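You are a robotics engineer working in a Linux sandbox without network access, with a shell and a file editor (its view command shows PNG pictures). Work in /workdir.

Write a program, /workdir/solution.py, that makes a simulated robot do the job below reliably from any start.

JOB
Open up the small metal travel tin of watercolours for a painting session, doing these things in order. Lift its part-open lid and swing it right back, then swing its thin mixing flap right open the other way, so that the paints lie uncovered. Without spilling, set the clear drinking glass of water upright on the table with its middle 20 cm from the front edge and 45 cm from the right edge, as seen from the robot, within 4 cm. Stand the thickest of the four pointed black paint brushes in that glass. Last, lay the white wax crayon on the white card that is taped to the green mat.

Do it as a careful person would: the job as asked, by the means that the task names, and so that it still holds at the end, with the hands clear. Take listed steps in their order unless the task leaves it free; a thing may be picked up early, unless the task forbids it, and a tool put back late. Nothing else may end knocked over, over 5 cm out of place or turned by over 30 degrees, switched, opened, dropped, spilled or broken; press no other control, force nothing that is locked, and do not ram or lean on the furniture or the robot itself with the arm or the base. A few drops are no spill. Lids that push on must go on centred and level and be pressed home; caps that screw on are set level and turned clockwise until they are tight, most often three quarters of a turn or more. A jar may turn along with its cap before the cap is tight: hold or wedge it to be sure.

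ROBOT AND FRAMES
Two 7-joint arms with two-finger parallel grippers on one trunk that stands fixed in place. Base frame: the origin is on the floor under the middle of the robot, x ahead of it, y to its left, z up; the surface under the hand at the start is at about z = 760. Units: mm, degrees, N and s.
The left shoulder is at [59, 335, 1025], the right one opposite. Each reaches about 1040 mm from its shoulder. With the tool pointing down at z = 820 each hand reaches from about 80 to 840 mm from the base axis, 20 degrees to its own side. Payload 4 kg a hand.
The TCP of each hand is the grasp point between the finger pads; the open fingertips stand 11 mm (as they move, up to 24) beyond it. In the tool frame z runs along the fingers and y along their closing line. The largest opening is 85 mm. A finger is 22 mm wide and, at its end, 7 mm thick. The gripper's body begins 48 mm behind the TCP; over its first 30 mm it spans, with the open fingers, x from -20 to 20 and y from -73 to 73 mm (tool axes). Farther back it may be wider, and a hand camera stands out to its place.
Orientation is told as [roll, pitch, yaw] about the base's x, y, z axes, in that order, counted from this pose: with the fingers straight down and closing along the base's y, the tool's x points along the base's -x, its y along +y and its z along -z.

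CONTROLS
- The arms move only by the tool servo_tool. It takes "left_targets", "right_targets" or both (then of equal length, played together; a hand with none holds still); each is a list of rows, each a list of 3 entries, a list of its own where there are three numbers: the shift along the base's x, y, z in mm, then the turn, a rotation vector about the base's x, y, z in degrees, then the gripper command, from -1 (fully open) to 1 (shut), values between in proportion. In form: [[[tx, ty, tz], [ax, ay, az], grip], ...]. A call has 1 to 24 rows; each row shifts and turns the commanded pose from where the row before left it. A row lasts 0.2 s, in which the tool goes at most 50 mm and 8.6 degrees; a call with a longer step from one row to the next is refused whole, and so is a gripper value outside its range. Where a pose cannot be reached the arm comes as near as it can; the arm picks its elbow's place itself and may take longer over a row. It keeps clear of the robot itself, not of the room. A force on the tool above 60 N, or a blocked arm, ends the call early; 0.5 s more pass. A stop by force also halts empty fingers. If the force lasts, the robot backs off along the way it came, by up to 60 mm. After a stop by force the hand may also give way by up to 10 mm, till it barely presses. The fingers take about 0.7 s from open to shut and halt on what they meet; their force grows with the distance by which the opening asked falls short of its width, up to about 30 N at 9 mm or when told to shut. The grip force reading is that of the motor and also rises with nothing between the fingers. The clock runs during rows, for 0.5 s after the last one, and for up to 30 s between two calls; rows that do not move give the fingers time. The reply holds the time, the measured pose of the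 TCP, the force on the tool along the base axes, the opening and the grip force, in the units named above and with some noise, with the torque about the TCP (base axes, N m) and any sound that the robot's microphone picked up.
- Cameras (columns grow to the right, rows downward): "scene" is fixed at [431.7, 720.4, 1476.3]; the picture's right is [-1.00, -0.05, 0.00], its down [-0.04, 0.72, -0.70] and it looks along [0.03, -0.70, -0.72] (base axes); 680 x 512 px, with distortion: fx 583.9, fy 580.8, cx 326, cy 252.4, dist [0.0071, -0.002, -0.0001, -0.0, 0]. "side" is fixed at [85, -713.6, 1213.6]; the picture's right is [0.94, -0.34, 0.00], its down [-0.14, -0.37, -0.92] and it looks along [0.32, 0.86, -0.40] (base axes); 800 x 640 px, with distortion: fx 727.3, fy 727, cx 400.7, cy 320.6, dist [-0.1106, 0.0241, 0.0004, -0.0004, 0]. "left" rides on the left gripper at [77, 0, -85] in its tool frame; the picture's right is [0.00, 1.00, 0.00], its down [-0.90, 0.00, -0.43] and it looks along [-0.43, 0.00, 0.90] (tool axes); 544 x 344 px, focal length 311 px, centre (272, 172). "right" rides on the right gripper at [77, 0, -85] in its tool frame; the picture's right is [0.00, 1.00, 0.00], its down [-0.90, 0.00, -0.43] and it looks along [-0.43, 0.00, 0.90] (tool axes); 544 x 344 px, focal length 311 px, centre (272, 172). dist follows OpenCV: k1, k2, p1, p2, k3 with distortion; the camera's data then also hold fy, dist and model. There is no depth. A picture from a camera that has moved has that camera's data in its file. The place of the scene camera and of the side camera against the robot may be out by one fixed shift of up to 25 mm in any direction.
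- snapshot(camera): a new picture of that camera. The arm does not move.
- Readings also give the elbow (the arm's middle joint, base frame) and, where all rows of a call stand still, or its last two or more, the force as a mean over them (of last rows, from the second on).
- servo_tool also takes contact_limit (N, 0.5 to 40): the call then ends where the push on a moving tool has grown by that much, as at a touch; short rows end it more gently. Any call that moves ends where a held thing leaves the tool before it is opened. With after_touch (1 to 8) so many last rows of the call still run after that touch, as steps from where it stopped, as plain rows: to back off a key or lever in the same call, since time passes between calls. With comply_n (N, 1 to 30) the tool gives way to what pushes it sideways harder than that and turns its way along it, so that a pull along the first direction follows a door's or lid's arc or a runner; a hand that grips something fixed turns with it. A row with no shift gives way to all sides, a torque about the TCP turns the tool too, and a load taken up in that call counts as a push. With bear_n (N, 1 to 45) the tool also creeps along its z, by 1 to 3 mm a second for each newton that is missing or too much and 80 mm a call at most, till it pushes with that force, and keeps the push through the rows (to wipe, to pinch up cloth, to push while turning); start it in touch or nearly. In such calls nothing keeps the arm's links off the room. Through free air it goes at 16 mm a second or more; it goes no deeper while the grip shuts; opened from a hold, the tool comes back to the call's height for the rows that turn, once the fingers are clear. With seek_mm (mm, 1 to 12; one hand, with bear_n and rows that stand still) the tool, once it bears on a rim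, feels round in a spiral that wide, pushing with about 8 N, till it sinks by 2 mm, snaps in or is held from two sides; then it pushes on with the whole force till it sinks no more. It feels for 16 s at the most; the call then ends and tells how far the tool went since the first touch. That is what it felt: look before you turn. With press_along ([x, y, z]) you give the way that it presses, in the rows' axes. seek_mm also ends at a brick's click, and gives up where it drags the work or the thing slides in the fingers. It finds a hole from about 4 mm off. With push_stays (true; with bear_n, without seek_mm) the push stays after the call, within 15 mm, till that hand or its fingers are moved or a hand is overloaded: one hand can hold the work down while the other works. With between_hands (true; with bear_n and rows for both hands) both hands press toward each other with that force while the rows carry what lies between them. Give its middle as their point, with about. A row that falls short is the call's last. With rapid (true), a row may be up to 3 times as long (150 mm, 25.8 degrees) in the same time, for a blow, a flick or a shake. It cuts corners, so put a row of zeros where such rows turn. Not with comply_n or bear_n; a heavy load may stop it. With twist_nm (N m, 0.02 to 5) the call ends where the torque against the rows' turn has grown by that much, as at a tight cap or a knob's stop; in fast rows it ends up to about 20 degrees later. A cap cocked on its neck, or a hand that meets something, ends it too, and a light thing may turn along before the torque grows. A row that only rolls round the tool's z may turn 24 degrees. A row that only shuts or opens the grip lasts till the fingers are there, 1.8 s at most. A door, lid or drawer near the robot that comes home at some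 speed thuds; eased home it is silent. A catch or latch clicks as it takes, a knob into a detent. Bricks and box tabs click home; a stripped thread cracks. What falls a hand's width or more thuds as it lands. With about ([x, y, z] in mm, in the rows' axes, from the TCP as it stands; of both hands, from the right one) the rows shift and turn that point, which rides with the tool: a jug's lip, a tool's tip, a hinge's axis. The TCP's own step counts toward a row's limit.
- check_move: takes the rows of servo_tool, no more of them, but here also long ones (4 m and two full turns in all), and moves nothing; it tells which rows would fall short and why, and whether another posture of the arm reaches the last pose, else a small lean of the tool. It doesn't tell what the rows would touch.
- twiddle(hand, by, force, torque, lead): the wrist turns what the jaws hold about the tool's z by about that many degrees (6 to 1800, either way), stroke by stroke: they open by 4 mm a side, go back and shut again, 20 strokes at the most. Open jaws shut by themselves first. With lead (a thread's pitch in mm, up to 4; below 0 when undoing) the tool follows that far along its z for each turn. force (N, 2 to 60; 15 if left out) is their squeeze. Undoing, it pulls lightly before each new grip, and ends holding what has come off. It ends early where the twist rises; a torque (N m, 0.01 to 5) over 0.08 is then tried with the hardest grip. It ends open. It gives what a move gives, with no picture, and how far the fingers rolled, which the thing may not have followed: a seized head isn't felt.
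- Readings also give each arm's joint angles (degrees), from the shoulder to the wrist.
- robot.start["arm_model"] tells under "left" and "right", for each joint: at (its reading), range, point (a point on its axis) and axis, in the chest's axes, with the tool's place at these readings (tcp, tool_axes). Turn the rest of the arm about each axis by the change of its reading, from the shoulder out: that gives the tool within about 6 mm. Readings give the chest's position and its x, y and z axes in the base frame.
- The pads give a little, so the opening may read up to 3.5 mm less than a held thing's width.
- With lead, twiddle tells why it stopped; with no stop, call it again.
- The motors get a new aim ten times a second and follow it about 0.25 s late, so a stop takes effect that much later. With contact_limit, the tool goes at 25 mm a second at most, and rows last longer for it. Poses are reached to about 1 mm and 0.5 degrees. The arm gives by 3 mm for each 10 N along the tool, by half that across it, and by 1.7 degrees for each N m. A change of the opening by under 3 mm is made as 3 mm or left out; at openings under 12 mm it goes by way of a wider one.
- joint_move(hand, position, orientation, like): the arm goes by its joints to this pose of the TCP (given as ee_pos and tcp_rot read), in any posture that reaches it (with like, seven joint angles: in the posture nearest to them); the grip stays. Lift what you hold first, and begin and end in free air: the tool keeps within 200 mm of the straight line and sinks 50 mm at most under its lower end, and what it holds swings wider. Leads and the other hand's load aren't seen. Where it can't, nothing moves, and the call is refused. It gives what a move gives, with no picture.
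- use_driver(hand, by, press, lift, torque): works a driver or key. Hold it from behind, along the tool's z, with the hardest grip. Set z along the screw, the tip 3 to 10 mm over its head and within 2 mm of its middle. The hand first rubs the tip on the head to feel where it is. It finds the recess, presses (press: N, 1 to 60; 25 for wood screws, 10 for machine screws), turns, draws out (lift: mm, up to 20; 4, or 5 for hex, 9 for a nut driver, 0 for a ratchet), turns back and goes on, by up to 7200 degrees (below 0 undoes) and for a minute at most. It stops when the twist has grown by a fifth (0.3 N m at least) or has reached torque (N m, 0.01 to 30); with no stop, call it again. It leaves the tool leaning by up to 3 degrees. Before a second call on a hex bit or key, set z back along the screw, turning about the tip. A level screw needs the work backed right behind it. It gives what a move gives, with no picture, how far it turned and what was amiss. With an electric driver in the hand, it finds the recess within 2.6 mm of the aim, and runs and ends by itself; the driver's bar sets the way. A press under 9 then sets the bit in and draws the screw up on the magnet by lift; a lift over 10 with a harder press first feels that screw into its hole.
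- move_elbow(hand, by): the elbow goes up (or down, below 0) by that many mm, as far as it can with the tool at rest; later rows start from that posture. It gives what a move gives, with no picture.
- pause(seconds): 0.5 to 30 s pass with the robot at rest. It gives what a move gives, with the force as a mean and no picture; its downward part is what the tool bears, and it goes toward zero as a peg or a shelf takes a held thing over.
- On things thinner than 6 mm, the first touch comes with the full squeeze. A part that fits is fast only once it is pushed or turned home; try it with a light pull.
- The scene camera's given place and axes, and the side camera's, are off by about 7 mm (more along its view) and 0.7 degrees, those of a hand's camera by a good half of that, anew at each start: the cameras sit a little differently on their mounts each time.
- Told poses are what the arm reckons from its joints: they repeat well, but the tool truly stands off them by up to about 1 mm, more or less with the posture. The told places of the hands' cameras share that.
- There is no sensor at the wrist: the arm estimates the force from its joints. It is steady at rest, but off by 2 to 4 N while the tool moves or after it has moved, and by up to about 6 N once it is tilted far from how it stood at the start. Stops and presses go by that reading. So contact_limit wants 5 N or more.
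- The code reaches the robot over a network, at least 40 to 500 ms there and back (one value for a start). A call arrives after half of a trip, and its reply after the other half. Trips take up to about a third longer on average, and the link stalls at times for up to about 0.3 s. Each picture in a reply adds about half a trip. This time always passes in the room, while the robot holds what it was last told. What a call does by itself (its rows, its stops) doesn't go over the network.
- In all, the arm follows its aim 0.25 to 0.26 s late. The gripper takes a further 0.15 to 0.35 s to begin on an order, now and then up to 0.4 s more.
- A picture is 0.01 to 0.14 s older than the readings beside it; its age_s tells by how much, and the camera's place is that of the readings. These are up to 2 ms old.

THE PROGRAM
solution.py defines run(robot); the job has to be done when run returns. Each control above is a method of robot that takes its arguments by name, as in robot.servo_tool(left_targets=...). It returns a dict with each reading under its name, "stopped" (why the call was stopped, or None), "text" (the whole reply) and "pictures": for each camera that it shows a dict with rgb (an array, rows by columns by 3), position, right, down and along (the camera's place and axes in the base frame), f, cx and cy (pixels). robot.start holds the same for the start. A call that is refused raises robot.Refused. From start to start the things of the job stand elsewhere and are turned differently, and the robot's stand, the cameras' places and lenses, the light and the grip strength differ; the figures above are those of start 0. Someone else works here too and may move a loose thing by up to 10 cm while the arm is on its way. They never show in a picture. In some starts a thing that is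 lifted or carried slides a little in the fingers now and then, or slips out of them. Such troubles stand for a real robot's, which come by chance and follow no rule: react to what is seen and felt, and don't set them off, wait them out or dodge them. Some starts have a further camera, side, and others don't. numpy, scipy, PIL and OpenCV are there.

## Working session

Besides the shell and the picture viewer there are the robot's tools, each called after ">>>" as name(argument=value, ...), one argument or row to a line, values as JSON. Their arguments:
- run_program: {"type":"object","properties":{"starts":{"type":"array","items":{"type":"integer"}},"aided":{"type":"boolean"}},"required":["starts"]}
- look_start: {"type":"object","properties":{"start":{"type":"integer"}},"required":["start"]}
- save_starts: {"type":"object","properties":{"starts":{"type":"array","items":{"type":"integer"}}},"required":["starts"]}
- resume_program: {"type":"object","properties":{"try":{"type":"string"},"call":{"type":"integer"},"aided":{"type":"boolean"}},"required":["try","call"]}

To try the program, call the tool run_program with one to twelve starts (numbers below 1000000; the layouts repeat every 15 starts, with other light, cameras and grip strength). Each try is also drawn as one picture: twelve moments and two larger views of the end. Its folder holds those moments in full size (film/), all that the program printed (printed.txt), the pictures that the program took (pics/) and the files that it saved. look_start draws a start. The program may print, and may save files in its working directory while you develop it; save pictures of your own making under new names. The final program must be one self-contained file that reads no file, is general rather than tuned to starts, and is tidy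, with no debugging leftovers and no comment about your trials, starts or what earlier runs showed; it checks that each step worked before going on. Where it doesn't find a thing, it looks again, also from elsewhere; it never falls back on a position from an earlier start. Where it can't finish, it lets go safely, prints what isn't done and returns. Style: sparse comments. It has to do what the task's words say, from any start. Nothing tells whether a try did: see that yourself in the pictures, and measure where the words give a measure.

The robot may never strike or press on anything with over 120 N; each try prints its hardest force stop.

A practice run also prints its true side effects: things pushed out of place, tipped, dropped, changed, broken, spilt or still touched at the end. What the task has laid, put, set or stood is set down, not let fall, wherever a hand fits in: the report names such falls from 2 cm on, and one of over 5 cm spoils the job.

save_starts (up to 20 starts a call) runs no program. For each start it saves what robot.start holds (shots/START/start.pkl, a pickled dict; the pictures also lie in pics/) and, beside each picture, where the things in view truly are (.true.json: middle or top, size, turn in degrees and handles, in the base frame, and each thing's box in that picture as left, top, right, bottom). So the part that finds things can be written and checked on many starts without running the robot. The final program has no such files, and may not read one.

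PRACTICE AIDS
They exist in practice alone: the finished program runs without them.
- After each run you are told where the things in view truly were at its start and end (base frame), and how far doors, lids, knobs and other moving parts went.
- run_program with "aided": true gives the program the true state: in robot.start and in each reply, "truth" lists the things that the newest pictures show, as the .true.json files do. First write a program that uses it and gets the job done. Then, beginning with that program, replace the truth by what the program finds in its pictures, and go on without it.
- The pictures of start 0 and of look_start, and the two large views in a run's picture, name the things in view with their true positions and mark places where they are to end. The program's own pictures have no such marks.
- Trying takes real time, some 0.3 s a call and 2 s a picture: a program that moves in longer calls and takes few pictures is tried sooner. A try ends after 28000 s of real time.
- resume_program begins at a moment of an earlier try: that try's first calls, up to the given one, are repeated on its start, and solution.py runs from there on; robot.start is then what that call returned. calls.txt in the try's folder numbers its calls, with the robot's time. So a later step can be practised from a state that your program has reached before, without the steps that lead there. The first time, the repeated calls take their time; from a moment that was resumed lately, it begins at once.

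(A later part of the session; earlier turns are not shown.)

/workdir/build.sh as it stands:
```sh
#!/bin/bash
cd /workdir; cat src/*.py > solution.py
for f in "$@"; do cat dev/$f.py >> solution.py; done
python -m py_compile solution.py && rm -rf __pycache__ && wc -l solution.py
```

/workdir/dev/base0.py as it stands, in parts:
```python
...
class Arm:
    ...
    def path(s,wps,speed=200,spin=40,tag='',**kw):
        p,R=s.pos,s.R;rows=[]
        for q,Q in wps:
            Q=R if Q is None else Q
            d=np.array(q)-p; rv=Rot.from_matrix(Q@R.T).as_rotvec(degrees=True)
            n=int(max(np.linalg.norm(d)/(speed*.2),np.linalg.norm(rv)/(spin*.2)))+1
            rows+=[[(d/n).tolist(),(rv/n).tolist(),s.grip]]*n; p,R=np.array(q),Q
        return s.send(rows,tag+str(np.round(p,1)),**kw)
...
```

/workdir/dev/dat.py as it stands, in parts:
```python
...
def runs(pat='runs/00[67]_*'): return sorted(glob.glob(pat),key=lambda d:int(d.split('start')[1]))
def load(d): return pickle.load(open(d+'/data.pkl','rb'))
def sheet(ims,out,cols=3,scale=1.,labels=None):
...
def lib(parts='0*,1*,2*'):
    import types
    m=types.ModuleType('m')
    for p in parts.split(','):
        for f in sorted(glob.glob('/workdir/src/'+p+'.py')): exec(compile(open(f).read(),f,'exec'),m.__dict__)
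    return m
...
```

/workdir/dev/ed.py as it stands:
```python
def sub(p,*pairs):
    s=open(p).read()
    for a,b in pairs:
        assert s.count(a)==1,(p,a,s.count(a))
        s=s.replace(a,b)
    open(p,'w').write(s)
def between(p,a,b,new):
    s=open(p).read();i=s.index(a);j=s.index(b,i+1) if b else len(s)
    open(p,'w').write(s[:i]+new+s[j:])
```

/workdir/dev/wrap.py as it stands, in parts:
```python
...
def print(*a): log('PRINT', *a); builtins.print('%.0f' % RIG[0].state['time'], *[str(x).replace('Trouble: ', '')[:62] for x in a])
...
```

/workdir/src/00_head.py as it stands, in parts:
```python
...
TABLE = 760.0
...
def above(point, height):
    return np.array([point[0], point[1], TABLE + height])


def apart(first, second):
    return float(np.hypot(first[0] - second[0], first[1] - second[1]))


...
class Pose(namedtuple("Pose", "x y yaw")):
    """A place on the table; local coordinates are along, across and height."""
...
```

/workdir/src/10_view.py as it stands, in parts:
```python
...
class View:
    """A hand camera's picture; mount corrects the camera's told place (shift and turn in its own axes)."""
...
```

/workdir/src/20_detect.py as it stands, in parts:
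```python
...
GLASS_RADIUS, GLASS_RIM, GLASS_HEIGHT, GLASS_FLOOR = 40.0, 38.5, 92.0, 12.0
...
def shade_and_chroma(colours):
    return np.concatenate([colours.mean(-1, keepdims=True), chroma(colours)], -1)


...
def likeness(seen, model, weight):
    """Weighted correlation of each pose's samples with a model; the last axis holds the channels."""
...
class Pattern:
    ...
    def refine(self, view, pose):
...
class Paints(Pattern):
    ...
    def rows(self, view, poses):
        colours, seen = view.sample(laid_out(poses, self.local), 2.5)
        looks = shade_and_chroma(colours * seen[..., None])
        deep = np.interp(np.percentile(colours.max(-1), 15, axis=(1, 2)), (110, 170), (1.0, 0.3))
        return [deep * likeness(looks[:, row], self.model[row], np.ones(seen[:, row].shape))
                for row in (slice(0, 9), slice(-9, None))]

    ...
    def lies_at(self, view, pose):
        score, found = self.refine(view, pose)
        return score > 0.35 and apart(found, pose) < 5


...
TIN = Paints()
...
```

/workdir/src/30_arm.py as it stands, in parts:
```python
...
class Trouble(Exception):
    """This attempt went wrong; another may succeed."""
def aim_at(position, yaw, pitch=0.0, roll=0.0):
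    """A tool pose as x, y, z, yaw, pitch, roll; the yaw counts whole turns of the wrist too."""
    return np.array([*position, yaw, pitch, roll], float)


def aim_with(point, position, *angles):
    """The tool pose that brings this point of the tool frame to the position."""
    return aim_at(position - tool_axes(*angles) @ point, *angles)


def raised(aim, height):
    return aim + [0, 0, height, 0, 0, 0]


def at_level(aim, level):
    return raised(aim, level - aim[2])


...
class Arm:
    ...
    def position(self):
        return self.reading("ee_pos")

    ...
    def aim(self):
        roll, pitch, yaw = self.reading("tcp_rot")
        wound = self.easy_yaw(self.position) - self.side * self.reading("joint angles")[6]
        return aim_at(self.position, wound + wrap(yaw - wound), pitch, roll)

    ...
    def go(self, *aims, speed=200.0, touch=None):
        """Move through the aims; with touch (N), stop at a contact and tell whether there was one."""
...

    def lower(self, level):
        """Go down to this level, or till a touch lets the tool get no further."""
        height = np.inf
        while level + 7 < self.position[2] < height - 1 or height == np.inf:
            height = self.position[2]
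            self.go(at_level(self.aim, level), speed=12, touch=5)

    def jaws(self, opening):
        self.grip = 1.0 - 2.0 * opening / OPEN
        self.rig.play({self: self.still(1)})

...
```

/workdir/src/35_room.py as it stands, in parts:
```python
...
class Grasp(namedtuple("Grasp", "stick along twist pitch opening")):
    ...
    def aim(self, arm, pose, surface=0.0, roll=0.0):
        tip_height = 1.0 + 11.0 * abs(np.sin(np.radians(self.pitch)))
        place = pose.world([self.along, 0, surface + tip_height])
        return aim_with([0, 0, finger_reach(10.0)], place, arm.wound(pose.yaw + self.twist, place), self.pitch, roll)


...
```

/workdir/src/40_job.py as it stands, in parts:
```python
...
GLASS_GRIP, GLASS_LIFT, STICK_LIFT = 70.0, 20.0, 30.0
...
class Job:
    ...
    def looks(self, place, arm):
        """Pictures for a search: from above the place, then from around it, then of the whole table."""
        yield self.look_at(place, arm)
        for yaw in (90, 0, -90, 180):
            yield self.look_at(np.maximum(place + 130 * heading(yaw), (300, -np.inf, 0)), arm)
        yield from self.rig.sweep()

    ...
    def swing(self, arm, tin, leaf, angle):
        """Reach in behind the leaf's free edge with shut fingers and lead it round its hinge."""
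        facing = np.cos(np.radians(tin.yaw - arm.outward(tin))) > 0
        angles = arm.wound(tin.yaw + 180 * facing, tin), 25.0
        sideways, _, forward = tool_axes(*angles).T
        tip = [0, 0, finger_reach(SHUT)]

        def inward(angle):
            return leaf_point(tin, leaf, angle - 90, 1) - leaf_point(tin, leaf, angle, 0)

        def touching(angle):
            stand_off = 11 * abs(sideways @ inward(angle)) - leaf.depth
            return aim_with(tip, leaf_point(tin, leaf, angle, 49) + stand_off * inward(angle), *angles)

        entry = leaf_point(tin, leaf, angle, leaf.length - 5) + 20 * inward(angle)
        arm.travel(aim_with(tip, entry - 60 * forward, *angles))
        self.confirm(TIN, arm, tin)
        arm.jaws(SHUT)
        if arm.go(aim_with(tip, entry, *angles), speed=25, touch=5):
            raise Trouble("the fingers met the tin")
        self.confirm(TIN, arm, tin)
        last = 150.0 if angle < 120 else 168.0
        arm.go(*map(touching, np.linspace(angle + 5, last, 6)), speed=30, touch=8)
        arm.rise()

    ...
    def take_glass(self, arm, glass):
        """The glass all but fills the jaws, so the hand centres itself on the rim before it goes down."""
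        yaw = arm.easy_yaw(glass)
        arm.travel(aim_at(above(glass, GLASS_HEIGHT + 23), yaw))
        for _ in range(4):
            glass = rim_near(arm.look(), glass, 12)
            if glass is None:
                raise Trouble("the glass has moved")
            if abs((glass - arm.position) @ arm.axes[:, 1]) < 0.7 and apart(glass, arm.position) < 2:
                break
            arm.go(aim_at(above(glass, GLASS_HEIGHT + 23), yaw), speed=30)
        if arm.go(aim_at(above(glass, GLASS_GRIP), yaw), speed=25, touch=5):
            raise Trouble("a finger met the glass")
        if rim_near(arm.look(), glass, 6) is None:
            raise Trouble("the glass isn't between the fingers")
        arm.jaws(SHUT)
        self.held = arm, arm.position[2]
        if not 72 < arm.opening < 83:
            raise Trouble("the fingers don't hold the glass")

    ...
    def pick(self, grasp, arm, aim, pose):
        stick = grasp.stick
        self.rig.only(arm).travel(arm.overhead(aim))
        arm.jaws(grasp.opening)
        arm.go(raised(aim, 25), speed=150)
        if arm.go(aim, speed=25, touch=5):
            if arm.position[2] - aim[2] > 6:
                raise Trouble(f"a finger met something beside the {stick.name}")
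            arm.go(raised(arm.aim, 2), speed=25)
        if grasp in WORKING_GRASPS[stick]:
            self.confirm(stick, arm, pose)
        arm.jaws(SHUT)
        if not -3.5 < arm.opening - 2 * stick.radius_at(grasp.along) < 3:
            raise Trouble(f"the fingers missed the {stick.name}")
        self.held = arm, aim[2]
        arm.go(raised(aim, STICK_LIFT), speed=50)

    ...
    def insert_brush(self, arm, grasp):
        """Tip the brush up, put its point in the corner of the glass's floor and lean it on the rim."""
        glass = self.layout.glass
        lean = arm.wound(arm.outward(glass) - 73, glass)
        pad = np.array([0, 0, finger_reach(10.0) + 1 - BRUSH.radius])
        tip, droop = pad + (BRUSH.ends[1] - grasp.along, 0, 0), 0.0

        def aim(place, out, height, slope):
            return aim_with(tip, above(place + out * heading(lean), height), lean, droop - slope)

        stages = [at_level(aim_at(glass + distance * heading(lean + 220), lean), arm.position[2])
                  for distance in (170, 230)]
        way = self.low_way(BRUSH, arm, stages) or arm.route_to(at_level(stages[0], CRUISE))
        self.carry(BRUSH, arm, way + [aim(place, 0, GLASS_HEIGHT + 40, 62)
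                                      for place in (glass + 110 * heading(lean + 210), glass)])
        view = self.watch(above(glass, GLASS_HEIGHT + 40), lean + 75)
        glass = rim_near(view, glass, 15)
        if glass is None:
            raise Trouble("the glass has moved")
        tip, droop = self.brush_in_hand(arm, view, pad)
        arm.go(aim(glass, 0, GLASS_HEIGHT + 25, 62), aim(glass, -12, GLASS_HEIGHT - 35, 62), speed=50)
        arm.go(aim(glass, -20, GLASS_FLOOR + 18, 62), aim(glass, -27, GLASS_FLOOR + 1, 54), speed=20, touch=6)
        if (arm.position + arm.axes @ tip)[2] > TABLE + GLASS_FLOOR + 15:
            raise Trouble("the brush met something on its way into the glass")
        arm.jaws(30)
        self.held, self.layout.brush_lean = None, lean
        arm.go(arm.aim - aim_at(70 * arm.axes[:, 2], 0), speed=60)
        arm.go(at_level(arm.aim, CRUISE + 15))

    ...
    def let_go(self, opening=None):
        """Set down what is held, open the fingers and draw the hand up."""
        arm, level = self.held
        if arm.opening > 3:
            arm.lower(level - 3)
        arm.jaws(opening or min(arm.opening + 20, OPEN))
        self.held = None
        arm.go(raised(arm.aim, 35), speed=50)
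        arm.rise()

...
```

```bash
cd /workdir; for r in runs/012_*; do echo $r; grep -A2 "> confirm (. tin" $r/log.txt | grep refine | sed 's/  */ /g;s/refine tin//' | tr '\n' ' '; echo; grep "< low_way" $r/log.txt | sed 's/  */ /g'| cut -c1-120; tail -1 $r/log.txt; done
```

```text
runs/012_start30
 56.5  (0.74 (682.0 65.0 348.8))  62.4  (0.22 (682.2 64.6 349.4)) 
 186.1 < low_way = ([357.9 115.6 816.6 92.6 0.1 0. ] [430.2 114.9 816.6 243.9 0. 0. ])
 243.0 < low_way = ([555.8 242.1 816. 253.2 -0.1 -0.1] [745.8 294.6 816.1 283. 0. 0. ])
 302.3  cpu 26.635842179
runs/012_start31
 55.9  (0.74 (729.8 67.1 349.0))  62.4  (0.19 (730.0 66.3 348.6)) 
 223.6 < low_way = ([555.7 132.1 816.7 196.9 0. 0. ] [468.1 113.4 816.7 246.8 0. 0. ])
 282.5 < low_way = ([527. 201.6 816.3 151. 0. -1.1] [792.9 297.3 816. 102.9 0. -4. ])
 348.6  cpu 14.036187454
runs/012_start34
 47.3  (0.73 (730.8 15.7 349.0))  54.4  (0.15 (727.8 15.7 348.6)) 
 240.6 < low_way = ([ 381.3 -113.5 815.2 269.1 -0.1 0.1] [370.8 32.7 812.1 269. 0. 0. ])
 275.9 < low_way = ([447.3 72.8 815.9 197.5 0.2 0. ] [479.7 67.2 815.9 243.8 0. 0. ])
 334.0 < low_way = ([471.7 240.5 816.4 259.5 0.1 2.3] [791.2 246.1 815.9 283.5 0. 8. ])
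 399.6  cpu 14.526539139999999
runs/012_start35
 58.6  (0.77 (731.4 -34.2 348.8))  66.0  (0.16 (732.2 -34.2 348.8)) 
 213.0 < low_way = ([392.4 -80.2 813.4 84.4 0. 0. ] [400.1 -50.3 812.1 70.8 0. 0. ])
 253.4 < low_way = ([421.3 -49.2 816.8 247.5 -0.2 0. ] [488.8 15.5 816.8 240.4 0. 0. ])
 317.5 < low_way = ([586.6 191.4 816.2 232. 0.2 2.4] [793.6 193.8 815.9 282.7 0. 8. ])
 419.5  cpu 30.881470496
runs/012_start39
 44.4  (0.78 (630.2 16.1 349.0))  50.4  (0.16 (633.6 15.1 349.0)) 
 175.2 < low_way = ([444.4 130.5 816.2 117.7 -0.1 0. ] [402. 71.6 816.2 237.1 0. 0. ])
 236.1 < low_way = ([442.8 279. 815.7 87.1 -0.1 0.1] [695.9 242.3 816.1 103.8 0. 0. ])
 296.5  cpu 13.661136177
runs/012_start42
 58.5  (0.76 (630.2 16.7 349.0))  65.0  (0.17 (631.4 16.3 348.6)) 
 237.0 < low_way = ([347.4 89.1 816. 113.7 0.1 -0.1] [400.2 72.4 816. 236.9 0. 0. ])
 280.7 < low_way = ([386.7 78.1 816.2 211.1 0.1 0. ] [400.2 72.4 816.2 236.9 0. 0. ])
 333.8 < low_way = ([471. 196.4 816.2 222.9 -0.1 0.1] [695.2 248.1 816.1 283. 0. 0. ])
 400.3  cpu 26.241793669
```

```bash
cd /workdir && awk '$1>40 && $1<125' runs/012_start34/log.txt | grep "left [0-9]\|leaf_angle\|PRINT" | sed 's/  */ /g' | cut -c1-150; cat > dev/t_x.py <<'E'
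from dat import *
w=[d for r in ('runs/012_start34','runs/012_start39') for d in load(r) if 'swing' in d['ctx']]
sheet([d['pic']['rgb'] for d in w],'v/a.png',2,.9)
E
python dev/t_x.py
```

```text
 43.2 left 5 [ 671.1 113.3 1008. 160. 21.7 0.1] F [ 1.8 -0.2 -1. ] w 85.2 q [ 5 35 -25 71 19 54 -11] 
 44.1 < leaf_angle ((. .) (730.8 15.1 349.0) lid) = 72.0
 46.4 left 7 [690.1 22.5 906.8 168.9 24.9 -0.2] F [ 1.6 -0.3 1. ] w 85.2 q [ 22 45 -13 71 26 42 -35] 
 50.2 left 1 [689.7 22.9 906.5 168.9 24.8 -0.2] F [1.8 0.7 0. ] w 0.0 q [ 22 45 -13 71 26 43 -35] 
 53.5 left 13 [716.6 17.9 852.7 169.1 25.1 0.2] F [-0.1 -0.8 0. ] w 0.0 q [ 21 52 -13 68 28 39 -36] 
 54.4 PRINT Trouble: the tin is no longer where it was
 56.0 left 1 [715.9 18.1 852.5 169.1 25.1 0.2] F [ 1.3 0.4 -0.8] w 10.0 q [ 21 52 -13 68 28 39 -36] 
 58.1 left 7 [ 715.5 18. 1009. 169.1 25. 0.3] F [ 0.6 -0.4 -1.2] w 10.0 q [ 21 44 -17 53 23 60 -27] 
 61.5 left 5 [ 695.4 30.7 1007.8 154.8 22.1 0.2] F [ 0. 1.1 -0.5] w 10.0 q [ 13 43 -25 57 21 60 -11] 
 63.8 left 1 [ 695.4 30.5 1007.9 154.8 22.1 0.2] F [ 0. 1.2 -0.2] w 85.2 q [ 13 43 -25 57 21 61 -11] 
 67.8 left 5 [ 669.3 113. 1006.9 160. 22. -0.3] F [ 1.8 -0.8 -0.4] w 85.2 q [ 6 35 -24 72 19 54 -12] 
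 68.7 < leaf_angle ((. .) (730.8 15.1 349.0) lid) = 72.0
 71.4 left 7 [689.6 22.7 906.6 168.9 24.9 0.1] F [ 1.3 -0.6 0.2] w 85.2 q [ 21 45 -15 71 27 43 -35] 
 73.3 left 1 [690.1 22.7 906.9 168.8 24.9 0.1] F [2.9 0.7 0. ] w 0.0 q [ 21 45 -15 71 27 43 -35] 
 75.8 left 13 [705. 20.7 875.4 168.8 24.9 0.1] F [ 0.9 -0.3 -1.5] w 0.0 q [ 21 49 -14 69 28 40 -35] stopped in row 9 (left hand): the force on the too
 75.8 PRINT Trouble: the fingers met the tin
 77.3 left 1 [704. 20.5 875.8 169.3 24.9 0.1] F [ 2. -0.4 0.2] w 10.0 q [ 21 49 -13 69 28 40 -36] 
 79.2 left 6 [ 704. 20.9 1010.2 169.3 24.8 0.2] F [ 1.5 -2. -2.2] w 10.0 q [ 21 42 -17 56 23 59 -28] 
 82.7 left 5 [ 695.3 30.9 1007.5 154.4 22.3 -0.2] F [ 2. -1.3 -0.3] w 10.0 q [ 14 42 -24 57 20 60 -10] 
 84.5 left 1 [ 695.2 30.8 1007.7 154.5 22.3 -0.1] F [ 2.2 -1.8 -0.5] w 85.2 q [ 14 42 -24 57 20 60 -10] 
 88.6 left 5 [ 669.8 114. 1007. 160. 21.9 0.1] F [2.9 0.7 1.4] w 85.2 q [ 5 35 -25 71 19 54 -12] 
 89.5 < leaf_angle ((. .) (730.8 15.1 349.0) lid) = 72.0
 92.0 left 7 [689.8 22.2 906.7 169.2 24.9 -0.1] F [ 1.7 -1.7 -1.9] w 85.2 q [ 22 45 -13 71 26 43 -35] 
 94.0 left 1 [690.1 22.4 906.6 169.2 24.9 -0.1] F [ 0.9 -2.5 -0.5] w 0.0 q [ 22 45 -13 71 26 43 -35] 
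 95.9 left 13 [698.1 20.9 888.3 169.2 24.8 -0.1] F [1.6 0.6 0.4] w 0.0 q [ 22 47 -13 70 26 41 -35] stopped in row 6 (left hand): the force on the tool
 95.9 PRINT Trouble: the fingers met the tin
 97.2 left 1 [698.2 20.9 888.7 169.2 24.8 -0.1] F [1.5 0.2 0.3] w 10.0 q [ 22 47 -13 70 26 41 -35] 
 99.1 left 6 [ 698.3 21.5 1010.3 169.2 24.8 -0.1] F [ 0.4 -0.7 -2.2] w 10.0 q [ 21 41 -16 58 22 58 -29] 
 102.5 left 5 [ 694.4 31.6 1007.2 154.5 22.1 0.3] F [ 1.6 0.3 -0.4] w 10.0 q [ 14 42 -23 57 19 60 -10] 
 104.5 left 1 [ 694.4 31.4 1007.7 154.6 22.1 0.3] F [ 1.7 0.2 -0.3] w 85.2 q [ 14 42 -23 57 19 60 -10] 
 108.5 left 5 [ 669.6 113.8 1007. 159.9 22. 0. ] F [ 2.4 -1.3 -0.5] w 85.2 q [ 6 34 -22 72 17 53 -10] 
 109.4 < leaf_angle ((. .) (730.8 15.1 349.0) lid) = 72.0
 111.9 left 7 [690.2 23.1 907.1 168.8 25. -0.2] F [ 2. -0.7 -0.3] w 85.2 q [ 22 45 -13 71 26 42 -34] 
 114.0 left 1 [690.4 23.1 906.2 168.8 25. -0.2] F [ 1.6 -0.5 -0.4] w 0.0 q [ 22 45 -13 71 26 42 -34] 
 117.1 left 12 [715.5 18.4 852.3 168.8 25. -0.2] F [ 0.5 -1.3 -0.1] w 0.0 q [ 22 51 -11 68 26 39 -34] 
 121.8 left 20 [797.4 1.9 815.9 169.4 25.1 0.2] F [ 1.6 -1.9 0.2] w 0.0 q [ 22 66 -13 43 24 48 -27] 
 124.2 left 9 [ 787.8 6.2 1008.9 169.3 25. 0.2] F [ 1.4 0.6 -2. ] w 0.0 q [ 23 59 -14 23 20 74 -19] 
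```

View /workdir/v/a.png

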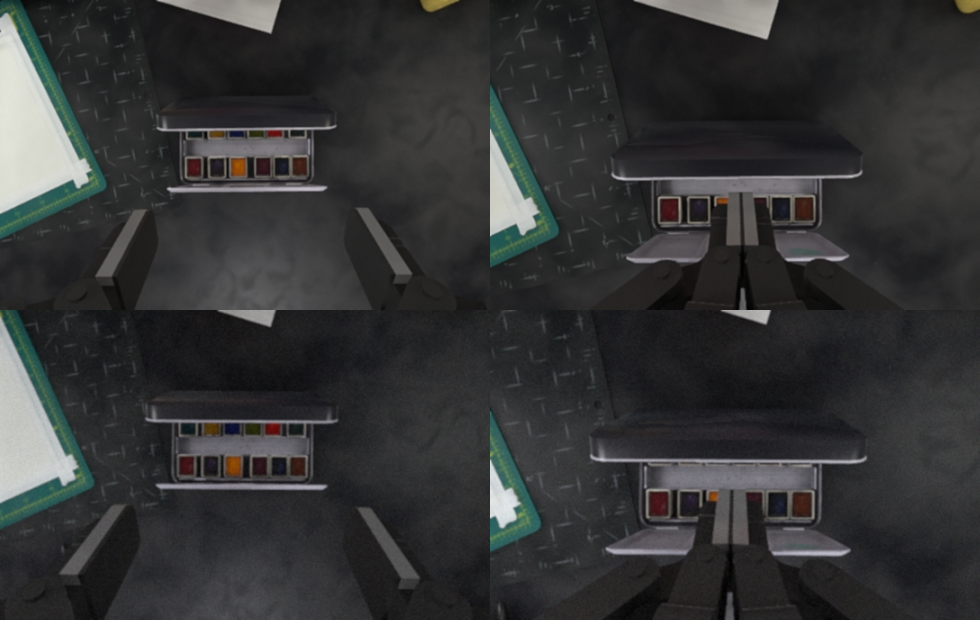

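```bash
cd /workdir && python - <<'E'
import sys;sys.path.insert(0,'dev')
from ed import *
sub('src/20_detect.py',('''        looks = shade_and_chroma(colours * seen[..., None])
''','''        looks = shade_and_chroma(colours)
'''),('''        return [deep * likeness(looks[:, row], self.model[row], np.ones(seen[:, row].shape))
''','''        return [deep * seen[:, row].mean((1, 2)) * likeness(looks[:, row], self.model[row], seen[:, row])
'''))
between('src/30_arm.py','    def lower(','    def jaws(','''    def feel(self, aim, speed, near):
        """Go to the aim gently; False if touches keep the tool from getting near it. One touch may be mere noise."""
        short = np.inf
        while self.go(aim, speed=speed, touch=5.5):
            before, short = short, np.linalg.norm(aim[:3] - self.position)
            if short < near or short > before - 1.5:
                return short < near
        return True

''')
J='src/40_job.py'
sub(J,('''        if arm.go(aim_with(tip, entry, *angles), speed=25, touch=5):
''','''        if not arm.feel(aim_with(tip, entry, *angles), speed=25, near=3):
'''),
('''        if arm.go(aim_at(above(glass, GLASS_GRIP), yaw), speed=25, touch=5):
''','''        if not arm.feel(aim_at(above(glass, GLASS_GRIP), yaw), speed=15, near=3):
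'''),
('''        if arm.go(aim, speed=25, touch=5):
            if arm.position[2] - aim[2] > 6:
                raise Trouble(f"a finger met something beside the {stick.name}")
            arm.go(raised(arm.aim, 2), speed=25)
''','''        if not arm.feel(aim, speed=15, near=1):
            if arm.position[2] - aim[2] > 6:
                raise Trouble(f"a finger met something beside the {stick.name}")
            arm.go(raised(arm.aim, 1), speed=25)
'''),
('''        arm.go(aim(glass, -20, GLASS_FLOOR + 18, 62), aim(glass, -27, GLASS_FLOOR + 1, 54), speed=20, touch=6)
        if (arm.position + arm.axes @ tip)[2] > TABLE + GLASS_FLOOR + 15:
            raise Trouble("the brush met something on its way into the glass")
''','''        if not arm.feel(aim(glass, -20, GLASS_FLOOR + 18, 62), speed=20, near=5):
            raise Trouble("the brush met something on its way into the glass")
        arm.feel(aim(glass, -27, GLASS_FLOOR + 1, 54), speed=15, near=5)
'''),
('arm.lower(level - 3)','arm.feel(at_level(arm.aim, level - 1), speed=12, near=4)'))
sub('src/35_room.py',("1.0 + 11.0 * abs(np.sin(np.radians(self.pitch)))","1.0 + np.abs(np.sin(np.radians([self.pitch, roll]))) @ (11.0, 20.0)"))
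E
cat > dev/t_x.py <<'E'
from dat import *
m=lib()
off={0:(0,0),1:(50,0),4:(50,-50),5:(50,-100),9:(-50,-50),12:(-50,-50)}
for r in runs('runs/012*'):
    o=off[int(r.split('start')[1])%15];tin=m.Pose(681+o[0],66+o[1],349)
    for d in load(r):
        if 'swing' in d['ctx']:
            v=m.View(d['pic'],*d['args']);s,p=m.TIN.refine(v,tin)
            f=[m.TIN.refine(v,q)+(q,) for q in [m.Pose(tin.x+a,tin.y+b,349) for a in (-60,-35,0,35,60) for b in (-60,-20,0,20,60) if a or b]]
            print(r,round(s,2),round(m.apart(p,tin),1),'false',round(max([0]+[s for s,p,q in f if m.apart(p,q)<5]),2))
E
python dev/t_x.py
```

```text
runs/012_start30 0.74 1.4 false 0.15
runs/012_start30 0.41 2.1 false 0.27
runs/012_start31 0.74 1.7 false 0.2
runs/012_start31 0.36 1.2 false 0.19
runs/012_start34 0.73 0.6 false 0.18
runs/012_start34 0.32 0.4 false 0.13
runs/012_start35 0.77 0.6 false 0.17
runs/012_start35 0.29 3.2 false 0.14
runs/012_start39 0.78 1.0 false 0.25
runs/012_start39 0.33 1.4 false 0.17
runs/012_start42 0.76 0.8 false 0.16
runs/012_start42 0.35 0.4 false 0
```

```bash
cd /workdir && sed -i 's/return score > 0.35 and apart(found, pose) < 5/return score > 0.22 and apart(found, pose) < 5/' src/20_detect.py && ./build.sh wrap
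```

```text
1368 solution.py
```

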